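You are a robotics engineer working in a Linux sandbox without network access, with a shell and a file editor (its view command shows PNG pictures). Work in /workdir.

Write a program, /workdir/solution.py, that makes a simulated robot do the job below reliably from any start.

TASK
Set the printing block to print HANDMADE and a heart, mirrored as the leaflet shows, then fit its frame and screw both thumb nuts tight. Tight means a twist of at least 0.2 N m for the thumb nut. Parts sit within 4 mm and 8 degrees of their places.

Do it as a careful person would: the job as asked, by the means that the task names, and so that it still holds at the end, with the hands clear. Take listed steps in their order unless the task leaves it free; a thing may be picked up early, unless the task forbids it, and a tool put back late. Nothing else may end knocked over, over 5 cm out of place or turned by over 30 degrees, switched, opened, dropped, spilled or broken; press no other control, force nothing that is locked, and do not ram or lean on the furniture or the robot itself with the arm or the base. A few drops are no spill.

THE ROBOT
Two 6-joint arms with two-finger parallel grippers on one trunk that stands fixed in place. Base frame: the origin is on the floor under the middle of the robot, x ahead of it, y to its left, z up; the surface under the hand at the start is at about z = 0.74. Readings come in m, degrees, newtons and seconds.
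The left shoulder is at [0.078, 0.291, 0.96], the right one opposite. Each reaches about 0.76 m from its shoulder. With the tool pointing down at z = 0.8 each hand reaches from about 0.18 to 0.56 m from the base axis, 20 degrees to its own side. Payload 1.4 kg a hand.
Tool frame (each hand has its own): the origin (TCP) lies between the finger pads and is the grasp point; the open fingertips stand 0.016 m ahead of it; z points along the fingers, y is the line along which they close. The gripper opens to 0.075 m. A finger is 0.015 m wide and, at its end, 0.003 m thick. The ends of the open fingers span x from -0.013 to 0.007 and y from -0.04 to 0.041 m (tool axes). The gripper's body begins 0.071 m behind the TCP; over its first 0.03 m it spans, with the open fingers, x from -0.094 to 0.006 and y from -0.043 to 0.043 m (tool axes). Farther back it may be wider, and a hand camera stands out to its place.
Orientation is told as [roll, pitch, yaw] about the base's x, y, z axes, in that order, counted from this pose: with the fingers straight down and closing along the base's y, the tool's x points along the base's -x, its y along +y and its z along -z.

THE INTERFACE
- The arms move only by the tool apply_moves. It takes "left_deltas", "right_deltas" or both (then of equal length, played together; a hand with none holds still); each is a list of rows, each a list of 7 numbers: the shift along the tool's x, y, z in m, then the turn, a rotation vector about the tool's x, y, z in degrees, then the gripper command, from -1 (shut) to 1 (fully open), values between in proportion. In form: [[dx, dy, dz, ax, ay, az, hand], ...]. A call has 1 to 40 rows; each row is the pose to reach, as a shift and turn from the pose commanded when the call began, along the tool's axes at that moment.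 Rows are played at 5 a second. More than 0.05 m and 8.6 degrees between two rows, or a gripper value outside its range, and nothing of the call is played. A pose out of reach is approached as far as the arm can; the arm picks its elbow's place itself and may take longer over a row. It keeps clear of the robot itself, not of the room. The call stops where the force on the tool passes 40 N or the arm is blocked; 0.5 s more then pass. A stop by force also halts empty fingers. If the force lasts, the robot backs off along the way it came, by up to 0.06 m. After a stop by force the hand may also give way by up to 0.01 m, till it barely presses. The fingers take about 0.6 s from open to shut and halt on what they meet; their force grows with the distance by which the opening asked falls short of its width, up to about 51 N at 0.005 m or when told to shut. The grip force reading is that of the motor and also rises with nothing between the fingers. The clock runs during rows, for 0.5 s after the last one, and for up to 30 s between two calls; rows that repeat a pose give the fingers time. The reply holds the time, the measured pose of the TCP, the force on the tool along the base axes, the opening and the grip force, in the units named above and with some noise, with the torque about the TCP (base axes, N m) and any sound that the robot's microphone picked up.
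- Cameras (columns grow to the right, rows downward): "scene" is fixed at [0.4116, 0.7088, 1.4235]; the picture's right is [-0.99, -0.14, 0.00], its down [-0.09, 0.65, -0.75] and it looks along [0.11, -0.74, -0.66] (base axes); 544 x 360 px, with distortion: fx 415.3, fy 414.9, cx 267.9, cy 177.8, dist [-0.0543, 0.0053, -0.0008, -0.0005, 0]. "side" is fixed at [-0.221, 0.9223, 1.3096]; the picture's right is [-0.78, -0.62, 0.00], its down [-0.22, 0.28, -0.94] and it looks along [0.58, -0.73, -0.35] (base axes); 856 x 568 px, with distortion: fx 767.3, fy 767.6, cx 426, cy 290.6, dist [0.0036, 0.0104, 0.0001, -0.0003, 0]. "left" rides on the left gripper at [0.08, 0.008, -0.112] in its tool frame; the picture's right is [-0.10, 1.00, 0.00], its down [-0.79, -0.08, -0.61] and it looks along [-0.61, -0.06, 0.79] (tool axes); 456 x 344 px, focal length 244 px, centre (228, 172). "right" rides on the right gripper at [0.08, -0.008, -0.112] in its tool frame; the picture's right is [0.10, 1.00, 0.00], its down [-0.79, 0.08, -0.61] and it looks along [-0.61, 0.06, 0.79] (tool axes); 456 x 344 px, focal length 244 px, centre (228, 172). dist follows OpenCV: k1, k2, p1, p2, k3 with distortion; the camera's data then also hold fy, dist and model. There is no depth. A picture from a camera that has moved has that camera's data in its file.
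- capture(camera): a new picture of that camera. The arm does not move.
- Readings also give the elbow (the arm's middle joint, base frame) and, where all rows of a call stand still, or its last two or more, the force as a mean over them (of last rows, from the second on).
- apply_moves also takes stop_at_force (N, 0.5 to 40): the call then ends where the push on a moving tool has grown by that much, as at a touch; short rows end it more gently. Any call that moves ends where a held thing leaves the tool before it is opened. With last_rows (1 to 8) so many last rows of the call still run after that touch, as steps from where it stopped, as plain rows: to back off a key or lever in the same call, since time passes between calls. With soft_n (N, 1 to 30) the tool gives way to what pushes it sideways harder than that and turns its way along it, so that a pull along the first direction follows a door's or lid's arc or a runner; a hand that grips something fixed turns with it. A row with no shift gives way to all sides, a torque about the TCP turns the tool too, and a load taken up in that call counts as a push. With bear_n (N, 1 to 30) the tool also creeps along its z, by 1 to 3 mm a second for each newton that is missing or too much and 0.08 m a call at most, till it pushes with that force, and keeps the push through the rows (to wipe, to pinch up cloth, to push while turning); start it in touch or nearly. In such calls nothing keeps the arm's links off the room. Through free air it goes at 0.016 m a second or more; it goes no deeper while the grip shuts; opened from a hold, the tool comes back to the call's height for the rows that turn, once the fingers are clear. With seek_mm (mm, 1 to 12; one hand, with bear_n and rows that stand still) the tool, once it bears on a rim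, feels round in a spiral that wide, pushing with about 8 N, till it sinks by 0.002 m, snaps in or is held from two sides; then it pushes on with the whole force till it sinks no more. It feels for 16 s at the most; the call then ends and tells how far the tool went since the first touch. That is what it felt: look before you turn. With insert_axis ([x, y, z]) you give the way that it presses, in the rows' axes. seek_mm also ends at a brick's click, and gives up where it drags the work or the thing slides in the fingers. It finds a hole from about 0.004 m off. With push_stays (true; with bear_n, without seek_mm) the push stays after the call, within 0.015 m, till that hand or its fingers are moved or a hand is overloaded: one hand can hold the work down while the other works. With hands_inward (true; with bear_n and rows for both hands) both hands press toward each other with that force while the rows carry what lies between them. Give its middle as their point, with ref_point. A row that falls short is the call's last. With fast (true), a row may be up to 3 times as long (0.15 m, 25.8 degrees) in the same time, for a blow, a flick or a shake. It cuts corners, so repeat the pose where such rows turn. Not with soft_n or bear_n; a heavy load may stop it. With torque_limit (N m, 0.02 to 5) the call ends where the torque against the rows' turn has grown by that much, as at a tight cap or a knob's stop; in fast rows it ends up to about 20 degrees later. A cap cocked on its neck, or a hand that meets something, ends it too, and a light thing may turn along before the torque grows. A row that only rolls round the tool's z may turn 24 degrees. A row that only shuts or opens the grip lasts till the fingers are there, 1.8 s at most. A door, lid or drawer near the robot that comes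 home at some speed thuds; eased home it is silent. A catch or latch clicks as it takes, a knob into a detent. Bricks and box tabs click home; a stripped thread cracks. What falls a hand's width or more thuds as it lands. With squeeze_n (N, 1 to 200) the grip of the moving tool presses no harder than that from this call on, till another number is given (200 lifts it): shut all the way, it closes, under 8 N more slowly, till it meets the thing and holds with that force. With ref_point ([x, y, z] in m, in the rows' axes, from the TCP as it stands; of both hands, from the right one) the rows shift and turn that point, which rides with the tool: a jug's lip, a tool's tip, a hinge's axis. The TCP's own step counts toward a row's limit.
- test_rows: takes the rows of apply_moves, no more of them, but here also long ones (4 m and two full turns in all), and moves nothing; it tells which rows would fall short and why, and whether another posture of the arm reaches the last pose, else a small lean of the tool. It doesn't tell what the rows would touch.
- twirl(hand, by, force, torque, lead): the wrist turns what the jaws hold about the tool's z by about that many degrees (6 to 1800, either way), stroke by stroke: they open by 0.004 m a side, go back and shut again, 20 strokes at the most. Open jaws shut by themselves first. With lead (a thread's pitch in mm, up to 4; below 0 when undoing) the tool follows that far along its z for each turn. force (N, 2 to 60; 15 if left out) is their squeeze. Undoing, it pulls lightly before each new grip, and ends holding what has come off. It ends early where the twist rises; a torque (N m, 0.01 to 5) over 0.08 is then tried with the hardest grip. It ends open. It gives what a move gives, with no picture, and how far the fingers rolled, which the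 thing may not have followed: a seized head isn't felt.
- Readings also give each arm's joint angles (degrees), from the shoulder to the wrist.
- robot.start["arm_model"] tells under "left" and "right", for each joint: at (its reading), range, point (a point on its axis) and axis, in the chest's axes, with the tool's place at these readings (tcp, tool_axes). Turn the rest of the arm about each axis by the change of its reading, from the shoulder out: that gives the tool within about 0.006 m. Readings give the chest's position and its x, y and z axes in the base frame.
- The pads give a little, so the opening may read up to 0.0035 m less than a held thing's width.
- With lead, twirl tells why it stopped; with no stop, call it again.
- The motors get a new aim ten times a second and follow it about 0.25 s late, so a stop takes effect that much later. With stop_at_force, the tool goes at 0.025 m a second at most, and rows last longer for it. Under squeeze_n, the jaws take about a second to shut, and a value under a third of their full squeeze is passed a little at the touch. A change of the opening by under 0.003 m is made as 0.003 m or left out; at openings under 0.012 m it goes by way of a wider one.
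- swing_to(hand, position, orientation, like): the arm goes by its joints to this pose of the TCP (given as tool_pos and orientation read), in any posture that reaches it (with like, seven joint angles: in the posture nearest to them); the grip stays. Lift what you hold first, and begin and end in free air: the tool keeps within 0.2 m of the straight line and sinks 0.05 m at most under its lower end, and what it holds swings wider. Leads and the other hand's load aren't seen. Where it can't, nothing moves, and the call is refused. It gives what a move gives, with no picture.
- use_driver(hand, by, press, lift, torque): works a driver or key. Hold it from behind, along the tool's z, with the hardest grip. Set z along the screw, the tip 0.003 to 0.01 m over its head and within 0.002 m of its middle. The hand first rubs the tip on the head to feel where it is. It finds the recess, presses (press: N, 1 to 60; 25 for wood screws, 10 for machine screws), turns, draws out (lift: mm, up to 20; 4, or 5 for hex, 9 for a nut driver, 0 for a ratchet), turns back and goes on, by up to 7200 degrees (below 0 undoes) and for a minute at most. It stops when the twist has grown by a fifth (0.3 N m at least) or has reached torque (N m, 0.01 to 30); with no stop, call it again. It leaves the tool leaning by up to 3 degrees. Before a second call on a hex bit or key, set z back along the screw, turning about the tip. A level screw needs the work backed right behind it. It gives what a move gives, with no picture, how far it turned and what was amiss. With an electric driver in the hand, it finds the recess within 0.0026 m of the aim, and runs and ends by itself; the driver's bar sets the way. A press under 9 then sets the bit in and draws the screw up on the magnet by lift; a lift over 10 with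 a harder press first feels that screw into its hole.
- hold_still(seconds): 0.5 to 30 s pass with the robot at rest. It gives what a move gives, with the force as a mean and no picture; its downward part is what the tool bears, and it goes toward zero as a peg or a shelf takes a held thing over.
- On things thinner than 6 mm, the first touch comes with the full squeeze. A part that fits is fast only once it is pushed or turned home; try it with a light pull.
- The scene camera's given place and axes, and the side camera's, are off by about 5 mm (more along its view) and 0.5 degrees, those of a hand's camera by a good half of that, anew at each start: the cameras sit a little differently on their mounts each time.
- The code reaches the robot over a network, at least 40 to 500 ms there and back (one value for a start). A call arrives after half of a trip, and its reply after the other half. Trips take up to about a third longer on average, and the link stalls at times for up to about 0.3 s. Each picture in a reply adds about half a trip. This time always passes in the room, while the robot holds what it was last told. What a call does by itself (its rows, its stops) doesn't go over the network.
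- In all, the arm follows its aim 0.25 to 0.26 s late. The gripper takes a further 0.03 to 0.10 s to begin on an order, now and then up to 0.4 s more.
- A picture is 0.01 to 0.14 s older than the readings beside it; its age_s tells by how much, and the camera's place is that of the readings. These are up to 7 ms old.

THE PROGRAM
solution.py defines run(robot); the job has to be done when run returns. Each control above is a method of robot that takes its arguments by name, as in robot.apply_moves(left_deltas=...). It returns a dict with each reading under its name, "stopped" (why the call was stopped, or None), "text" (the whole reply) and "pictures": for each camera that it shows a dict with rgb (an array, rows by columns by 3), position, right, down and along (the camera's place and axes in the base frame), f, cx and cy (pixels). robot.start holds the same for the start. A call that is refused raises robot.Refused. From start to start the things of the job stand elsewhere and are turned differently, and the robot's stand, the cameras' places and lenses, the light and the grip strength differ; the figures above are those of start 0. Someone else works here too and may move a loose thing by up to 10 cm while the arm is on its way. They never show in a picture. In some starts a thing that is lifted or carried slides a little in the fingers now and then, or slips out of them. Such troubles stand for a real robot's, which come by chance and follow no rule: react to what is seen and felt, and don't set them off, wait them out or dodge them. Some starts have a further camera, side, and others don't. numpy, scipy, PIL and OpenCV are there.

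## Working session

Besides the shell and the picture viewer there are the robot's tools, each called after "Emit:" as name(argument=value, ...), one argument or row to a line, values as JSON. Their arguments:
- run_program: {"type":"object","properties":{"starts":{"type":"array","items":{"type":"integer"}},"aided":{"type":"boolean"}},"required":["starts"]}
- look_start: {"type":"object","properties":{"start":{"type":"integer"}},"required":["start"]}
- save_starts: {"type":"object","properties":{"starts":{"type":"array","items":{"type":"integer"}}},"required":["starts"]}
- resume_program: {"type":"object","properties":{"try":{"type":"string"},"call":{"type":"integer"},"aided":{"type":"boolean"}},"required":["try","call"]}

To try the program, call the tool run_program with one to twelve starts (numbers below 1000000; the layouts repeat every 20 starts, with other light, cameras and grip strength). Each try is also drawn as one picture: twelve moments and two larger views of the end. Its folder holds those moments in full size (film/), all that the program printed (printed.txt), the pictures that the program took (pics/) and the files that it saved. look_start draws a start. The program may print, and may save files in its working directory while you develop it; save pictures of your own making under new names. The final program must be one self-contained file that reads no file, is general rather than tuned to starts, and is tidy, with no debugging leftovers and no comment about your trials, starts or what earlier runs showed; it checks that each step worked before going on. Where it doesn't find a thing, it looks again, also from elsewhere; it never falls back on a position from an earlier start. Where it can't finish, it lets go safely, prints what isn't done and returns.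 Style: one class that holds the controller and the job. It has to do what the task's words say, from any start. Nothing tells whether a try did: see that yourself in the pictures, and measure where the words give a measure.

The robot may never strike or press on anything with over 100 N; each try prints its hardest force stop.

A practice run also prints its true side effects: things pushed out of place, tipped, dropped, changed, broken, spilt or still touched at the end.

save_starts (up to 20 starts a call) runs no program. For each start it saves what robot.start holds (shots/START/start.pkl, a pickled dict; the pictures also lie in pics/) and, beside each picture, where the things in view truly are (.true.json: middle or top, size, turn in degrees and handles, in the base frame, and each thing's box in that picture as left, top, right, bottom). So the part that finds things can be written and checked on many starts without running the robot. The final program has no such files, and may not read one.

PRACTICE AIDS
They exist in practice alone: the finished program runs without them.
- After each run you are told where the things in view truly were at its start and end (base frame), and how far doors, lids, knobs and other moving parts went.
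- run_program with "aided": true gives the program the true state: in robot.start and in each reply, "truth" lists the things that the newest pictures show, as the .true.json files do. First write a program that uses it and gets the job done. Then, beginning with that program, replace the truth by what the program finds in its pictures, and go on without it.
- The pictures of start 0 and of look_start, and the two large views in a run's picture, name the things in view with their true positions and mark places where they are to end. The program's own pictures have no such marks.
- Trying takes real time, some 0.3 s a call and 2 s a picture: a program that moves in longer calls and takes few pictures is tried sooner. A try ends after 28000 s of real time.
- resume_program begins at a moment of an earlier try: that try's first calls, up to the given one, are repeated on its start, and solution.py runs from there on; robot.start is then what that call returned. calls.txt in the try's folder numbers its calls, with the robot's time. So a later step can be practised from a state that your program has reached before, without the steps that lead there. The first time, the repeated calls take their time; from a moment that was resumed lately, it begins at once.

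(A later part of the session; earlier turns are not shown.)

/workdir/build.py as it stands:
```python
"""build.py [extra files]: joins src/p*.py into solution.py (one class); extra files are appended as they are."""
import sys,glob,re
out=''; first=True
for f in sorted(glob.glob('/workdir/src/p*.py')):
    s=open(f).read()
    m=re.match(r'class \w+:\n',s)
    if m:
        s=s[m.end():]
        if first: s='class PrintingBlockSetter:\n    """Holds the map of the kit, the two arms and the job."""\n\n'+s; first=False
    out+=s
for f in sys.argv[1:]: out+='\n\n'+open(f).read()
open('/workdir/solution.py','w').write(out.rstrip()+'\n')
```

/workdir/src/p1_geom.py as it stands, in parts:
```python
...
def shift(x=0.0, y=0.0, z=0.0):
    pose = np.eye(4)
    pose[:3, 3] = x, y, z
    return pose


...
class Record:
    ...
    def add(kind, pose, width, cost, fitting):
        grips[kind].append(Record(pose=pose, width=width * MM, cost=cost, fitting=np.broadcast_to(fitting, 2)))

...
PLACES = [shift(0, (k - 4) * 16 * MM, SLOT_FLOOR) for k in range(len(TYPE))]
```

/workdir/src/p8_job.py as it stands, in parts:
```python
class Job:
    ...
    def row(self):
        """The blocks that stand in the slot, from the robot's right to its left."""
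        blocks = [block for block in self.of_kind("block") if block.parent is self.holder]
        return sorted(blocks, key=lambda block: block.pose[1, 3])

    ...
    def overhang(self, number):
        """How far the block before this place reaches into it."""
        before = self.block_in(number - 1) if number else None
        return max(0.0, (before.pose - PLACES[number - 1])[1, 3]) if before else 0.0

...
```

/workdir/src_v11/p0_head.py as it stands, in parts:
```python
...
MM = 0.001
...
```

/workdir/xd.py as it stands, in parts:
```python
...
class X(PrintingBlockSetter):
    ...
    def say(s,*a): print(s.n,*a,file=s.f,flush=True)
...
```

```bash
cd /workdir && cat > xoff.py <<'E'
class Y(X):
    spoiled=set()
    def insert(s,arm,number):
        old=PLACES[number]
        if number in (0,3,7) and number not in s.spoiled:
            s.spoiled.add(number); PLACES[number]=shift(0,(4.0 if number==0 else 6.3)*MM)@old
        s.say('INSERT',number,'overhang %.1f'%(s.overhang(number)*1e3))
        try: super().insert(arm,number)
        finally:
            PLACES[number]=old; s.say('AFTER',[(b.letter,round(b.pose[1,3]*1e3,1)) for b in s.row()])
X0=X
def run(robot):
    np.set_printoptions(precision=2,suppress=True,linewidth=250,legacy='1.25')
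    Y(robot).run()
E
python3 build.py xd.py xoff.py
```

```text
(no output)
```

Emit:
run_program(
  starts=[437,432,435],
  aided=true,
)

```text
start 437: the program ran to its end; ended at 1146 s after 510 calls; force stops 0; side effects: none; picture: runs/058_start437/film.png
truly, at the start (base frame, m): type holder middle [0.469, 0.061, 0.768], turned -87.0 degrees; letter h block middle [0.558, -0.119, 0.766], turned -81.0 degrees; letter a block middle [0.467, 0.307, 0.766], turned -85.0 degrees; letter n block middle [0.54, 0.25, 0.766], turned -90.0 degrees; letter d block middle [0.4, 0.243, 0.766], turned -83.0 degrees; letter m block middle [0.489, -0.123, 0.766], turned -91.0 degrees; letter a block middle [0.492, -0.183, 0.766], turned -84.0 degrees; letter d block middle [0.561, -0.179, 0.766], turned 90.0 degrees; letter e block middle [0.419, -0.126, 0.766], turned 96.0 degrees; heart block middle [0.47, 0.247, 0.766], turned 93.0 degrees; locking frame middle [0.604, 0.068, 0.763], turned -87.0 degrees; thumb nut middle [0.394, 0.102, 0.754], turned -87.0 degrees; thumb nut middle [0.399, 0.014, 0.754], turned -87.0 degrees; letter t block middle [0.397, 0.303, 0.766], turned -93.0 degrees; letter k block middle [0.422, -0.186, 0.766], turned -87.0 degrees; printing project board middle [0.514, 0.064, 0.751], turned -87.0 degrees
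truly, at the end (base frame, m): type holder middle [0.471, 0.058, 0.768], turned -89.0 degrees; letter h block middle [0.472, -0.006, 0.778], turned -89.0 degrees; letter a block middle [0.472, 0.01, 0.778], turned -89.0 degrees; letter n block middle [0.471, 0.026, 0.778], turned -89.0 degrees; letter d block middle [0.471, 0.042, 0.778], turned -89.0 degrees; letter m block middle [0.471, 0.058, 0.778], turned -89.0 degrees; letter a block middle [0.471, 0.073, 0.778], turned -89.0 degrees; letter d block middle [0.47, 0.089, 0.778], turned -89.0 degrees; letter e block middle [0.47, 0.105, 0.778], turned -89.0 degrees; heart block middle [0.47, 0.121, 0.778], turned -89.0 degrees; locking frame middle [0.471, 0.058, 0.775], turned -89.0 degrees; thumb nut middle [0.469, 0.168, 0.784], turned -74.0 degrees; thumb nut middle [0.473, -0.052, 0.784], turned -126.0 degrees; letter t block middle [0.398, 0.302, 0.766], turned -93.0 degrees; letter k block middle [0.422, -0.187, 0.766], turned -87.0 degrees; letter l block middle [0.537, 0.31, 0.766], turned -82.0 degrees
An attempt to set the A in place 6 failed: the fingers would catch the next block.
The printing block is set. Twist on the nuts: 0.38 and 0.38 N m.

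start 432: the program ran to its end; ended at 1192 s after 517 calls; force stops 0; side effects: none; picture: runs/058_start432/film.png
truly, at the start (base frame, m): type holder middle [0.471, 0.06, 0.768], turned -91.0 degrees; letter h block middle [0.549, -0.126, 0.766], turned -85.0 degrees; letter a block middle [0.485, 0.305, 0.766], turned -89.0 degrees; letter n block middle [0.554, 0.244, 0.766], turned -94.0 degrees; letter d block middle [0.414, 0.246, 0.766], turned -87.0 degrees; letter m block middle [0.479, -0.125, 0.766], turned -95.0 degrees; letter a block middle [0.478, -0.185, 0.766], turned -88.0 degrees; letter d block middle [0.548, -0.186, 0.766], turned 86.0 degrees; letter e block middle [0.409, -0.124, 0.766], turned 92.0 degrees; heart block middle [0.484, 0.245, 0.766], turned 89.0 degrees; locking frame middle [0.606, 0.058, 0.763], turned -91.0 degrees; thumb nut middle [0.399, 0.105, 0.754], turned -91.0 degrees; thumb nut middle [0.398, 0.017, 0.754], turned -91.0 degrees; letter t block middle [0.415, 0.306, 0.766], turned -97.0 degrees; letter k block middle [0.408, -0.184, 0.766], turned -91.0 degrees; printing project board middle [0.516, 0.059, 0.751], turned -91.0 degrees
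truly, at the end (base frame, m): type holder middle [0.473, 0.056, 0.768], turned -93.0 degrees; letter h block middle [0.47, -0.008, 0.778], turned -93.0 degrees; letter a block middle [0.47, 0.008, 0.778], turned -93.0 degrees; letter n block middle [0.471, 0.023, 0.778], turned -93.0 degrees; letter d block middle [0.472, 0.039, 0.778], turned -93.0 degrees; letter m block middle [0.473, 0.055, 0.778], turned -93.0 degrees; letter a block middle [0.474, 0.071, 0.778], turned -93.0 degrees; letter d block middle [0.474, 0.086, 0.778], turned -93.0 degrees; letter e block middle [0.475, 0.102, 0.778], turned -93.0 degrees; heart block middle [0.476, 0.118, 0.778], turned -93.0 degrees; locking frame middle [0.473, 0.056, 0.775], turned -93.0 degrees; thumb nut middle [0.478, 0.166, 0.784], turned -103.0 degrees; thumb nut middle [0.467, -0.054, 0.784], turned -131.0 degrees; letter t block middle [0.415, 0.305, 0.766], turned -97.0 degrees; letter k block middle [0.408, -0.185, 0.766], turned -91.0 degrees; letter l block middle [0.555, 0.303, 0.766], turned -86.0 degrees
The printing block is set. Twist on the nuts: 0.45 and 0.46 N m.

start 435: the program ran to its end; ended at 1336 s after 517 calls; force stops 0; side effects: none; picture: runs/058_start435/film.png
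truly, at the start (base frame, m): type holder middle [0.47, 0.083, 0.768], turned -87.0 degrees; letter h block middle [0.56, -0.097, 0.766], turned -81.0 degrees; letter a block middle [0.465, 0.328, 0.766], turned -85.0 degrees; letter n block middle [0.538, 0.272, 0.766], turned -90.0 degrees; letter d block middle [0.399, 0.264, 0.766], turned -83.0 degrees; letter m block middle [0.491, -0.101, 0.766], turned -91.0 degrees; letter a block middle [0.494, -0.161, 0.766], turned -84.0 degrees; letter d block middle [0.564, -0.157, 0.766], turned 90.0 degrees; letter e block middle [0.421, -0.105, 0.766], turned 96.0 degrees; heart block middle [0.468, 0.268, 0.766], turned 93.0 degrees; locking frame middle [0.604, 0.091, 0.763], turned -87.0 degrees; thumb nut middle [0.394, 0.123, 0.754], turned -87.0 degrees; thumb nut middle [0.399, 0.035, 0.754], turned -87.0 degrees; letter t block middle [0.395, 0.324, 0.766], turned -93.0 degrees; letter l block middle [0.535, 0.332, 0.766], turned -82.0 degrees; printing project board middle [0.514, 0.086, 0.751], turned -87.0 degrees
truly, at the end (base frame, m): type holder middle [0.472, 0.078, 0.768], turned -88.0 degrees; letter h block middle [0.474, 0.014, 0.778], turned -88.0 degrees; letter a block middle [0.473, 0.03, 0.778], turned -88.0 degrees; letter n block middle [0.473, 0.046, 0.778], turned -88.0 degrees; letter d block middle [0.472, 0.061, 0.778], turned -88.0 degrees; letter m block middle [0.471, 0.077, 0.778], turned -88.0 degrees; letter a block middle [0.471, 0.093, 0.778], turned -88.0 degrees; letter d block middle [0.47, 0.109, 0.778], turned -88.0 degrees; letter e block middle [0.47, 0.125, 0.778], turned -88.0 degrees; heart block middle [0.469, 0.141, 0.778], turned -88.0 degrees; locking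 frame middle [0.471, 0.078, 0.775], turned -88.0 degrees; thumb nut middle [0.468, 0.188, 0.784], turned -96.0 degrees; thumb nut middle [0.476, -0.031, 0.784], turned -121.0 degrees; letter t block middle [0.395, 0.324, 0.766], turned -93.0 degrees; letter l block middle [0.535, 0.332, 0.766], turned -82.0 degrees; letter k block middle [0.425, -0.165, 0.766], turned -87.0 degrees
The printing block is set. Twist on the nuts: 0.38 and 0.42 N m.
```

```bash
cd /workdir && for s in 437 432 435; do echo $s; grep "INSERT [148]\|AFTER\|TROUBLE\|ROW" runs/058_start$s/trace.txt | grep -A1 "INSERT\|TROUBLE\|ROW" | grep -v '^--' | cut -c1-190; done
```

```text
437
34 INSERT 1 overhang 7.2
43 AFTER [('H', -64.6), ('A', -49.0)]
80 INSERT 4 overhang 6.0
89 AFTER [('H', -64.6), ('A', -48.5), ('N', -32.8), ('D', -16.8), ('M', 0.8)]
96 TROUBLE the fingers would catch the next block
118 AFTER [('H', -64.6), ('A', -48.5), ('N', -32.8), ('D', -16.8), ('M', -1.2), ('A', 14.4)]
186 INSERT 8 overhang 4.8
196 AFTER [('H', -64.6), ('A', -48.5), ('N', -32.8), ('D', -16.8), ('M', -1.2), ('A', 14.9), ('D', 30.5), ('E', 46.1), ('heart', 62.7)]
198 ROW [('H', -64.6, 0.93), ('A', -48.5, 0.9), ('N', -32.8, 0.91), ('D', -16.8, 0.94), ('M', -1.2, 0.92), ('A', 14.4, 0.91), ('D', 30.5, 0.94), ('E', 46.1, 0.93), ('heart', 62.2, 0.97)]
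509 ROW [('H', -64.1, 0.93), ('A', -48.0, 0.93), ('N', -32.3, 0.91), ('D', -16.3, 0.94), ('M', -0.7, 0.92), ('A', 15.4, 0.92), ('D', 31.0, 0.94), ('E', 46.6, 0.93), ('heart', 62.7, 0.97)]
432
35 INSERT 1 overhang 6.5
44 AFTER [('H', -64.7), ('A', -48.6)]
78 INSERT 4 overhang 4.7
87 AFTER [('H', -64.9), ('A', -48.8), ('N', -32.7), ('D', -15.9), ('M', -0.3)]
180 INSERT 8 overhang 4.7
190 AFTER [('H', -64.9), ('A', -48.8), ('N', -32.7), ('D', -16.8), ('M', -0.7), ('A', 14.9), ('D', 30.8), ('E', 46.4), ('heart', 62.0)]
192 ROW [('H', -64.4, 0.95), ('A', -48.8, 0.93), ('N', -32.7, 0.92), ('D', -16.8, 0.93), ('M', -1.2, 0.92), ('A', 14.4, 0.91), ('D', 30.3, 0.94), ('E', 45.9, 0.95), ('heart', 62.0, 0.97)]
516 ROW [('H', -64.4, 0.93), ('A', -48.8, 0.93), ('N', -32.7, 0.91), ('D', -16.8, 0.94), ('M', -1.2, 0.92), ('A', 14.4, 0.92), ('D', 30.3, 0.96), ('E', 45.9, 0.94), ('heart', 62.0, 0.98)]
435
48 INSERT 1 overhang 5.7
57 AFTER [('H', -64.5), ('A', -48.4)]
92 INSERT 4 overhang 5.7
101 AFTER [('H', -64.5), ('A', -48.7), ('N', -32.6), ('D', -16.9), ('M', 0.7)]
196 INSERT 8 overhang 4.6
206 AFTER [('H', -64.5), ('A', -48.7), ('N', -33.1), ('D', -16.9), ('M', -1.3), ('A', 14.9), ('D', 30.5), ('E', 46.1), ('heart', 62.2)]
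208 ROW [('H', -64.5, 0.96), ('A', -48.7, 0.93), ('N', -33.1, 0.89), ('D', -16.9, 0.94), ('M', -1.3, 0.91), ('A', 14.4, 0.9), ('D', 30.5, 0.95), ('E', 46.1, 0.93), ('heart', 61.7, 0.97)]
516 ROW [('H', -64.5, 0.94), ('A', -48.7, 0.93), ('N', -32.6, 0.89), ('D', -16.9, 0.93), ('M', -1.3, 0.91), ('A', 14.4, 0.92), ('D', 30.5, 0.95), ('E', 46.1, 0.93), ('heart', 61.7, 0.97)]
```

```bash
cd /workdir && python3 build.py && cp solution.py solution_v12_tidy.py && rm -rf src_v12 && cp -r src src_v12 && awk 'length>120' solution.py | wc -l && python3 -m pyflakes solution.py 2>&1 | head; grep -n "open(\|pickle\|truth\|^class \|^def run\|print(" solution.py; cat src/p0_head.py src/p4_arms.py
```

```text
0
python3.13: No module named pyflakes
127:class Trouble(Exception):
131:class Record:
338:class PrintingBlockSetter:
1913:        print(f"An attempt to {name} failed: {trouble}.")
1934:        print(f"Not done: {'; '.join(undone)}." if undone else
1938:def run(robot):
"""Sets the printing block: nine type blocks, the locking frame and two thumb nuts.

An edge model of the kit is fitted to every picture, so each grip and each insertion is aimed
from what is seen, and the arms' own errors are learned on the way. Poses are 4x4 matrices.
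The world frame is the base frame raised to the top of the project board.
"""
from collections import Counter
from functools import lru_cache, partial
from itertools import combinations, product

import cv2
import numpy as np
from scipy.linalg import block_diag
from scipy.ndimage import gaussian_filter1d
from scipy.spatial import ConvexHull
from scipy.spatial.transform import Rotation

MM = 0.001
DEG = np.pi / 180
GAMMA = 2.2
class Arms:
    # ------------------------------------------------------------------ the arms and their errors

    @staticmethod
    def world_pose(axes, position):
        pose = shift(*(np.asarray(position) - [0, 0, BOARD_HEIGHT]))
        pose[:3, :3] = Rotation.from_matrix(axes).as_matrix()
        return pose

    def camera_pose(self, picture):
        return self.world_pose(np.c_[picture["right"], picture["down"], picture["along"]], picture["position"])

    def tool_pose(self, reply, name):
        axes = Rotation.from_euler("xyz", reply[name + "_orientation"], degrees=True).as_matrix()
        return self.world_pose(axes @ DOWN[:3, :3], reply[name + "_tool_pos"])

    def make_arm(self, name):
        """The arm as a chain of six joints, whose angles are counted from the stretched, upright pose."""
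        start = self.robot.start
        model = start["arm_model"][name]
        used = np.any(model["axis"], axis=1)
        chest = np.asarray(start["chest position"])
        points, axes = np.array(model["point"])[used] + chest - [0, 0, BOARD_HEIGHT], np.array(model["axis"])[used]
        tool = self.world_pose(np.array(model["tool_axes"]).T, np.array(model["tcp"]) + chest)
        wrist = points[5] + axes[5] * ((points[4] - points[5]) @ axes[5])
        radial = np.cross(axes[1], [0, 0, 1])
        radial *= np.sign(radial @ (wrist - points[0]))
        across = np.cross([0, 0, 1], radial)
        signs = np.sign(np.sum(axes * [[0, 0, 1], across, across, across, radial, -tool[:3, 2]], axis=1))
        axes = axes * signs[:, None]
        flat = (points - points[0]) @ (1j * radial + [0, 0, 1])
        pitch = np.arctan2(-axes[4, 2], axes[4] @ radial)
        drop = ((wrist - points[0]) @ (1j * radial + [0, 0, 1]) - flat[3]) / np.exp(1j * pitch)
        arm = Record(name=name, side=1 if name == "left" else -1, held=None, calibration=0.4, parked=False)
        arm.links = np.array([points[0], [flat[1].imag, 0, flat[1].real], [0, 0, abs(flat[2] - flat[1])],
                              [0, 0, abs(flat[3] - flat[2])], [drop.imag, 0, drop.real], [0, 0, 0]])
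        arm.flange = DOWN @ shift(*-apply(inverse(tool), wrist))
        ranges = (np.array(model["range"])[used] - np.array(model["at"])[used, None]) * DEG * signs[:, None]
        arm.limits = np.sort(ranges, axis=1) + self.solve(arm, tool)[:, None]
        arm.limits[2, 0] = max(arm.limits[2, 0], LEAST_BEND)
        read = self.tool_pose(start, name)
        arm.mount = inverse(read) @ self.camera_pose(start["pictures"][name])
        arm.errors, arm.error_covariance = np.zeros(len(ERROR_SPREADS)), np.diag(ERROR_SPREADS ** 2)
        arm.joints = arm.aim = arm.command = arm.seen_at = self.solve(arm, read)
        arm.drag, arm.opening, arm.grip = np.zeros(6), start[name + "_opening"], FULL_OPENING
        arm.park = hand_pose((280, 400 * arm.side, 160), 0, 0)
        arm.hand = self.make_body("hand", read, shape=hand_shape(round(arm.opening / MM)))
        return arm

    @staticmethod
    def forward(arm, joints):
        """The tool's pose for these joint angles, and each joint's axis and place."""
        pose, axes, points = np.broadcast_to(np.eye(4), joints.shape[:-1] + (4, 4)), [], []
        for link, axis, angle in zip(arm.links, (2, 1, 1, 1, 0, 2), np.moveaxis(joints, -1, 0)):
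            step, a, b = np.array(np.broadcast_to(shift(*link), pose.shape)), (axis + 1) % 3, (axis + 2) % 3
            step[..., a, a] = step[..., b, b] = np.cos(angle)
            step[..., a, b], step[..., b, a] = -np.sin(angle), np.sin(angle)
            pose = pose @ step
            axes.append(pose[..., :3, axis])
            points.append(pose[..., :3, 3])
        return pose @ arm.flange, np.stack(axes, -2), np.stack(points, -2)

    @staticmethod
    def solve(arm, poses):
        """The joint angles for these tool poses; the elbow's bend comes out negative beyond the arm's reach."""
        poses = poses @ inverse(arm.flange)
        wrist, up, ahead = poses[..., :3, 3] - arm.links[0], poses[..., :3, 2], poses[..., :3, 0]
        azimuth = np.arctan2(wrist[..., 1], wrist[..., 0])
        cos, sin = np.cos(azimuth), np.sin(azimuth)
        pitch = np.arctan2(up[..., 0] * cos + up[..., 1] * sin, up[..., 2])
        tilt = np.arcsin(np.clip(up[..., 0] * sin - up[..., 1] * cos, -1, 1))
        hinge = np.stack([cos * np.cos(pitch), sin * np.cos(pitch), -np.sin(pitch)], -1)
        roll = np.arctan2(np.sum(np.cross(hinge, ahead) * up, -1), np.sum(hinge * ahead, -1))
        flat = arm.links @ [1j, 0, 1]
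        span = wrist[..., 2] + 1j * np.hypot(wrist[..., 0], wrist[..., 1]) - flat[1] - flat[4] * np.exp(1j * pitch)
        upper, fore = flat[2].real, flat[3].real
        cosine = (np.abs(span) ** 2 - upper ** 2 - fore ** 2) / (2 * upper * fore)
        bend = np.arccos(np.clip(cosine, -1, 1)) - np.maximum(cosine - 1, 0)
        shoulder = np.angle(span / (upper + fore * np.exp(1j * bend)))
        return np.stack([azimuth, shoulder, bend, pitch - shoulder - bend, tilt, roll], -1)

    @staticmethod
    def room(arm, joints):
        """How far these joint angles stay from the nearest limit."""
        return np.minimum(joints - arm.limits[:, 0], arm.limits[:, 1] - joints).min(-1)

    def joint_errors(self, arm, joints):
        """By how much the joints truly differ from their readings, and the weight's torque that bends them."""
        pose, axes, points = self.forward(arm, joints)
        levers = (pose @ HAND_WEIGHT_AT)[..., None, :3] - points
        torques = np.sum(axes * np.cross(levers, [0, 0, -10.0]), -1)
        return arm.errors[OFFSETS] + arm.errors[FLEX] * torques, torques

    def end_errors(self, arm, joints):
        """The error at the arm's base, and at its tool; what was last seen of the latter fades with the distance."""
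        nearness = np.exp(-np.linalg.norm((joints - arm.seen_at) / FADING, axis=-1).min())
        at_tool = arm.errors[MOUNT] + nearness * arm.errors[PLAY]
        return moved(np.eye(4), arm.errors[BASE]), moved(np.eye(4), at_tool), nearness

    def true_pose(self, arm, joints):
        base, tool, _ = self.end_errors(arm, joints)
        return base @ self.forward(arm, joints + self.joint_errors(arm, joints)[0])[0] @ tool

    def joints_for(self, arm, poses):
        """The joint readings at which the tool truly has these poses."""
        joints = arm.aim
        for _ in range(2):
            base, tool, _ = self.end_errors(arm, joints)
            joints = self.solve(arm, inverse(base) @ poses @ inverse(tool))
            joints = joints - self.joint_errors(arm, joints)[0]
        return joints

    def predict_hand(self, arm):
        """Sets the hand's pose and covariance from the readings. Returns how the pose shifts with the errors."""
        keep = np.ones(len(arm.errors))
        keep[PLAY] = self.end_errors(arm, arm.joints)[2]
        arm.errors, arm.seen_at = arm.errors * keep, arm.joints
        keep[PLAY] *= 0.8
        growth = np.diag((1 - keep ** 2 + 1e-4) * ERROR_SPREADS ** 2)
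        arm.error_covariance = arm.error_covariance * np.outer(keep, keep) + growth
        pose = arm.hand.pose = self.true_pose(arm, arm.joints)
        offsets, torques = self.joint_errors(arm, arm.joints)
        _, axes, points = self.forward(arm, arm.joints + offsets)
        by_joint = np.c_[np.cross(axes, pose[:3, 3] - points), axes].T
        by_base, by_tool = np.eye(6), block_diag(pose[:3, :3], pose[:3, :3])
        by_base[:3, 3:] = np.cross(np.eye(3), pose[:3, 3]).T
        slopes = np.c_[by_joint, by_joint * torques, by_base, by_tool, by_tool]
        arm.hand.covariance = slopes @ arm.error_covariance @ slopes.T
        return slopes

    @staticmethod
    def learn_errors(arm, slopes, step, before, after):
        """Updates the arm's errors from the step by which a picture moved the hand's pose."""
        gain = arm.error_covariance @ slopes.T @ np.linalg.inv(before)
        arm.errors = arm.errors + gain @ step
        arm.error_covariance = arm.error_covariance - gain @ (before - after) @ gain.T

    # ------------------------------------------------------------------ moving

    def take_readings(self, reply):
        self.reply = reply
        for arm in self.arms:
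            arm.joints = self.solve(arm, self.tool_pose(reply, arm.name)) - BACKLASH * arm.drag
            arm.opening = reply[arm.name + "_opening"]
            arm.hand.pose, arm.hand.shape = self.true_pose(arm, arm.joints), hand_shape(max(0, round(arm.opening / MM)))

    def send(self, arm, steps, **options):
        """One call of rows. Raises Trouble if it is cut short or the held part is gone."""
        grip = float(2 * arm.grip / FULL_OPENING - 1)
        rows = [[*map(float, step[:3]), *map(float, step[3:] / DEG), grip] for step in steps]
        self.take_readings(self.robot.apply_moves(**{arm.name + "_deltas": rows}, **options))
        fell_short = "out of reach" in self.reply["text"]
        if self.reply["stopped"] or fell_short:
            arm.command = arm.aim = arm.joints
        if arm.held and arm.opening < arm.held.width - 5 * MM:
            self.lose(self.detach(arm))
            raise Trouble(f"the {arm.name} hand lost its part")
        if self.reply["stopped"] and not {"torque_limit", "stop_at_force"} & set(options):
            raise Trouble(f"the {arm.name} arm stopped: {self.reply['stopped']}")
        if fell_short:
            raise Trouble(f"the {arm.name} arm fell short of a pose")

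    def play(self, arm, path, free=True, **options):
        """Plays a list of joint angles, leading each joint by its friction and backlash.
        In free air, the miss at the end corrects later moves."""
        path = list(path) + [path[-1]]
        for first in range(0, len(path), 40):
            origin, commands = self.forward(arm, arm.command)[0], []
            for joints in path[first:first + 40]:
                arm.drag = np.clip(arm.drag + (joints - arm.aim) / (0.05 * DEG), -1, 1)
                arm.aim, arm.command = joints, joints + (FRICTION + BACKLASH) * arm.drag
                commands.append(arm.command)
            poses = inverse(origin) @ self.forward(arm, np.array(commands))[0]
            self.send(arm, [step_to(np.eye(4), pose) for pose in poses], **options)
            if self.reply["stopped"]:
                break
        if free:
            arm.command = arm.command + 0.5 * np.clip(arm.joints - arm.aim, -DEG, DEG)

    def glide(self, arm, *goals, pace=20 * MM, free=True, **options):
        """Moves straight through these true poses."""
        path, start = [], self.true_pose(arm, arm.aim)
        for goal in goals:
            step = step_to(start, goal)
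            count = int(1.5 * max(np.linalg.norm(step[:3]) / pace, np.linalg.norm(step[3:]) / (250 * DEG * pace))) + 1
            path += [self.joints_for(arm, moved(start, share * step)) for share in eased(count)]
            start = goal
        if self.room(arm, np.array(path)).min() < min(DEG, self.room(arm, arm.aim) - 0.5 * DEG):
            raise Trouble("a pose is out of reach")
        self.play(arm, path, free, **options)

    def settle(self, arm, goal, tolerance=1.3 * MM):
        """Comes down to a pose in free air, and again while the readings say that it was missed."""
        for _ in range(3):
            above = [raised(goal, 4 * MM)] if self.true_pose(arm, arm.aim)[2, 3] < goal[2, 3] + 4 * MM else []
            self.glide(arm, *above, goal, pace=12 * MM)
            if np.linalg.norm(step_to(arm.hand.pose, goal)[:3]) < tolerance:
                return

    def rise(self, arm, height):
        """Lifts the hand straight up, or by the shoulder where that is out of reach."""
        goal = raised(self.true_pose(arm, arm.aim), height)
        if self.room(arm, self.joints_for(arm, goal)) > 2 * DEG:
            return self.glide(arm, goal, pace=12 * MM)
        shares = eased(int(height / (8 * MM)) + 2)
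        return self.play(arm, [arm.aim - [0, share * height / 0.5, 0, 0, 0, 0] for share in shares])

    def set_opening(self, arm, opening, squeeze=200):
        arm.grip = min(opening, FULL_OPENING)
        self.send(arm, np.zeros((2, 6)), squeeze_n=squeeze)
```

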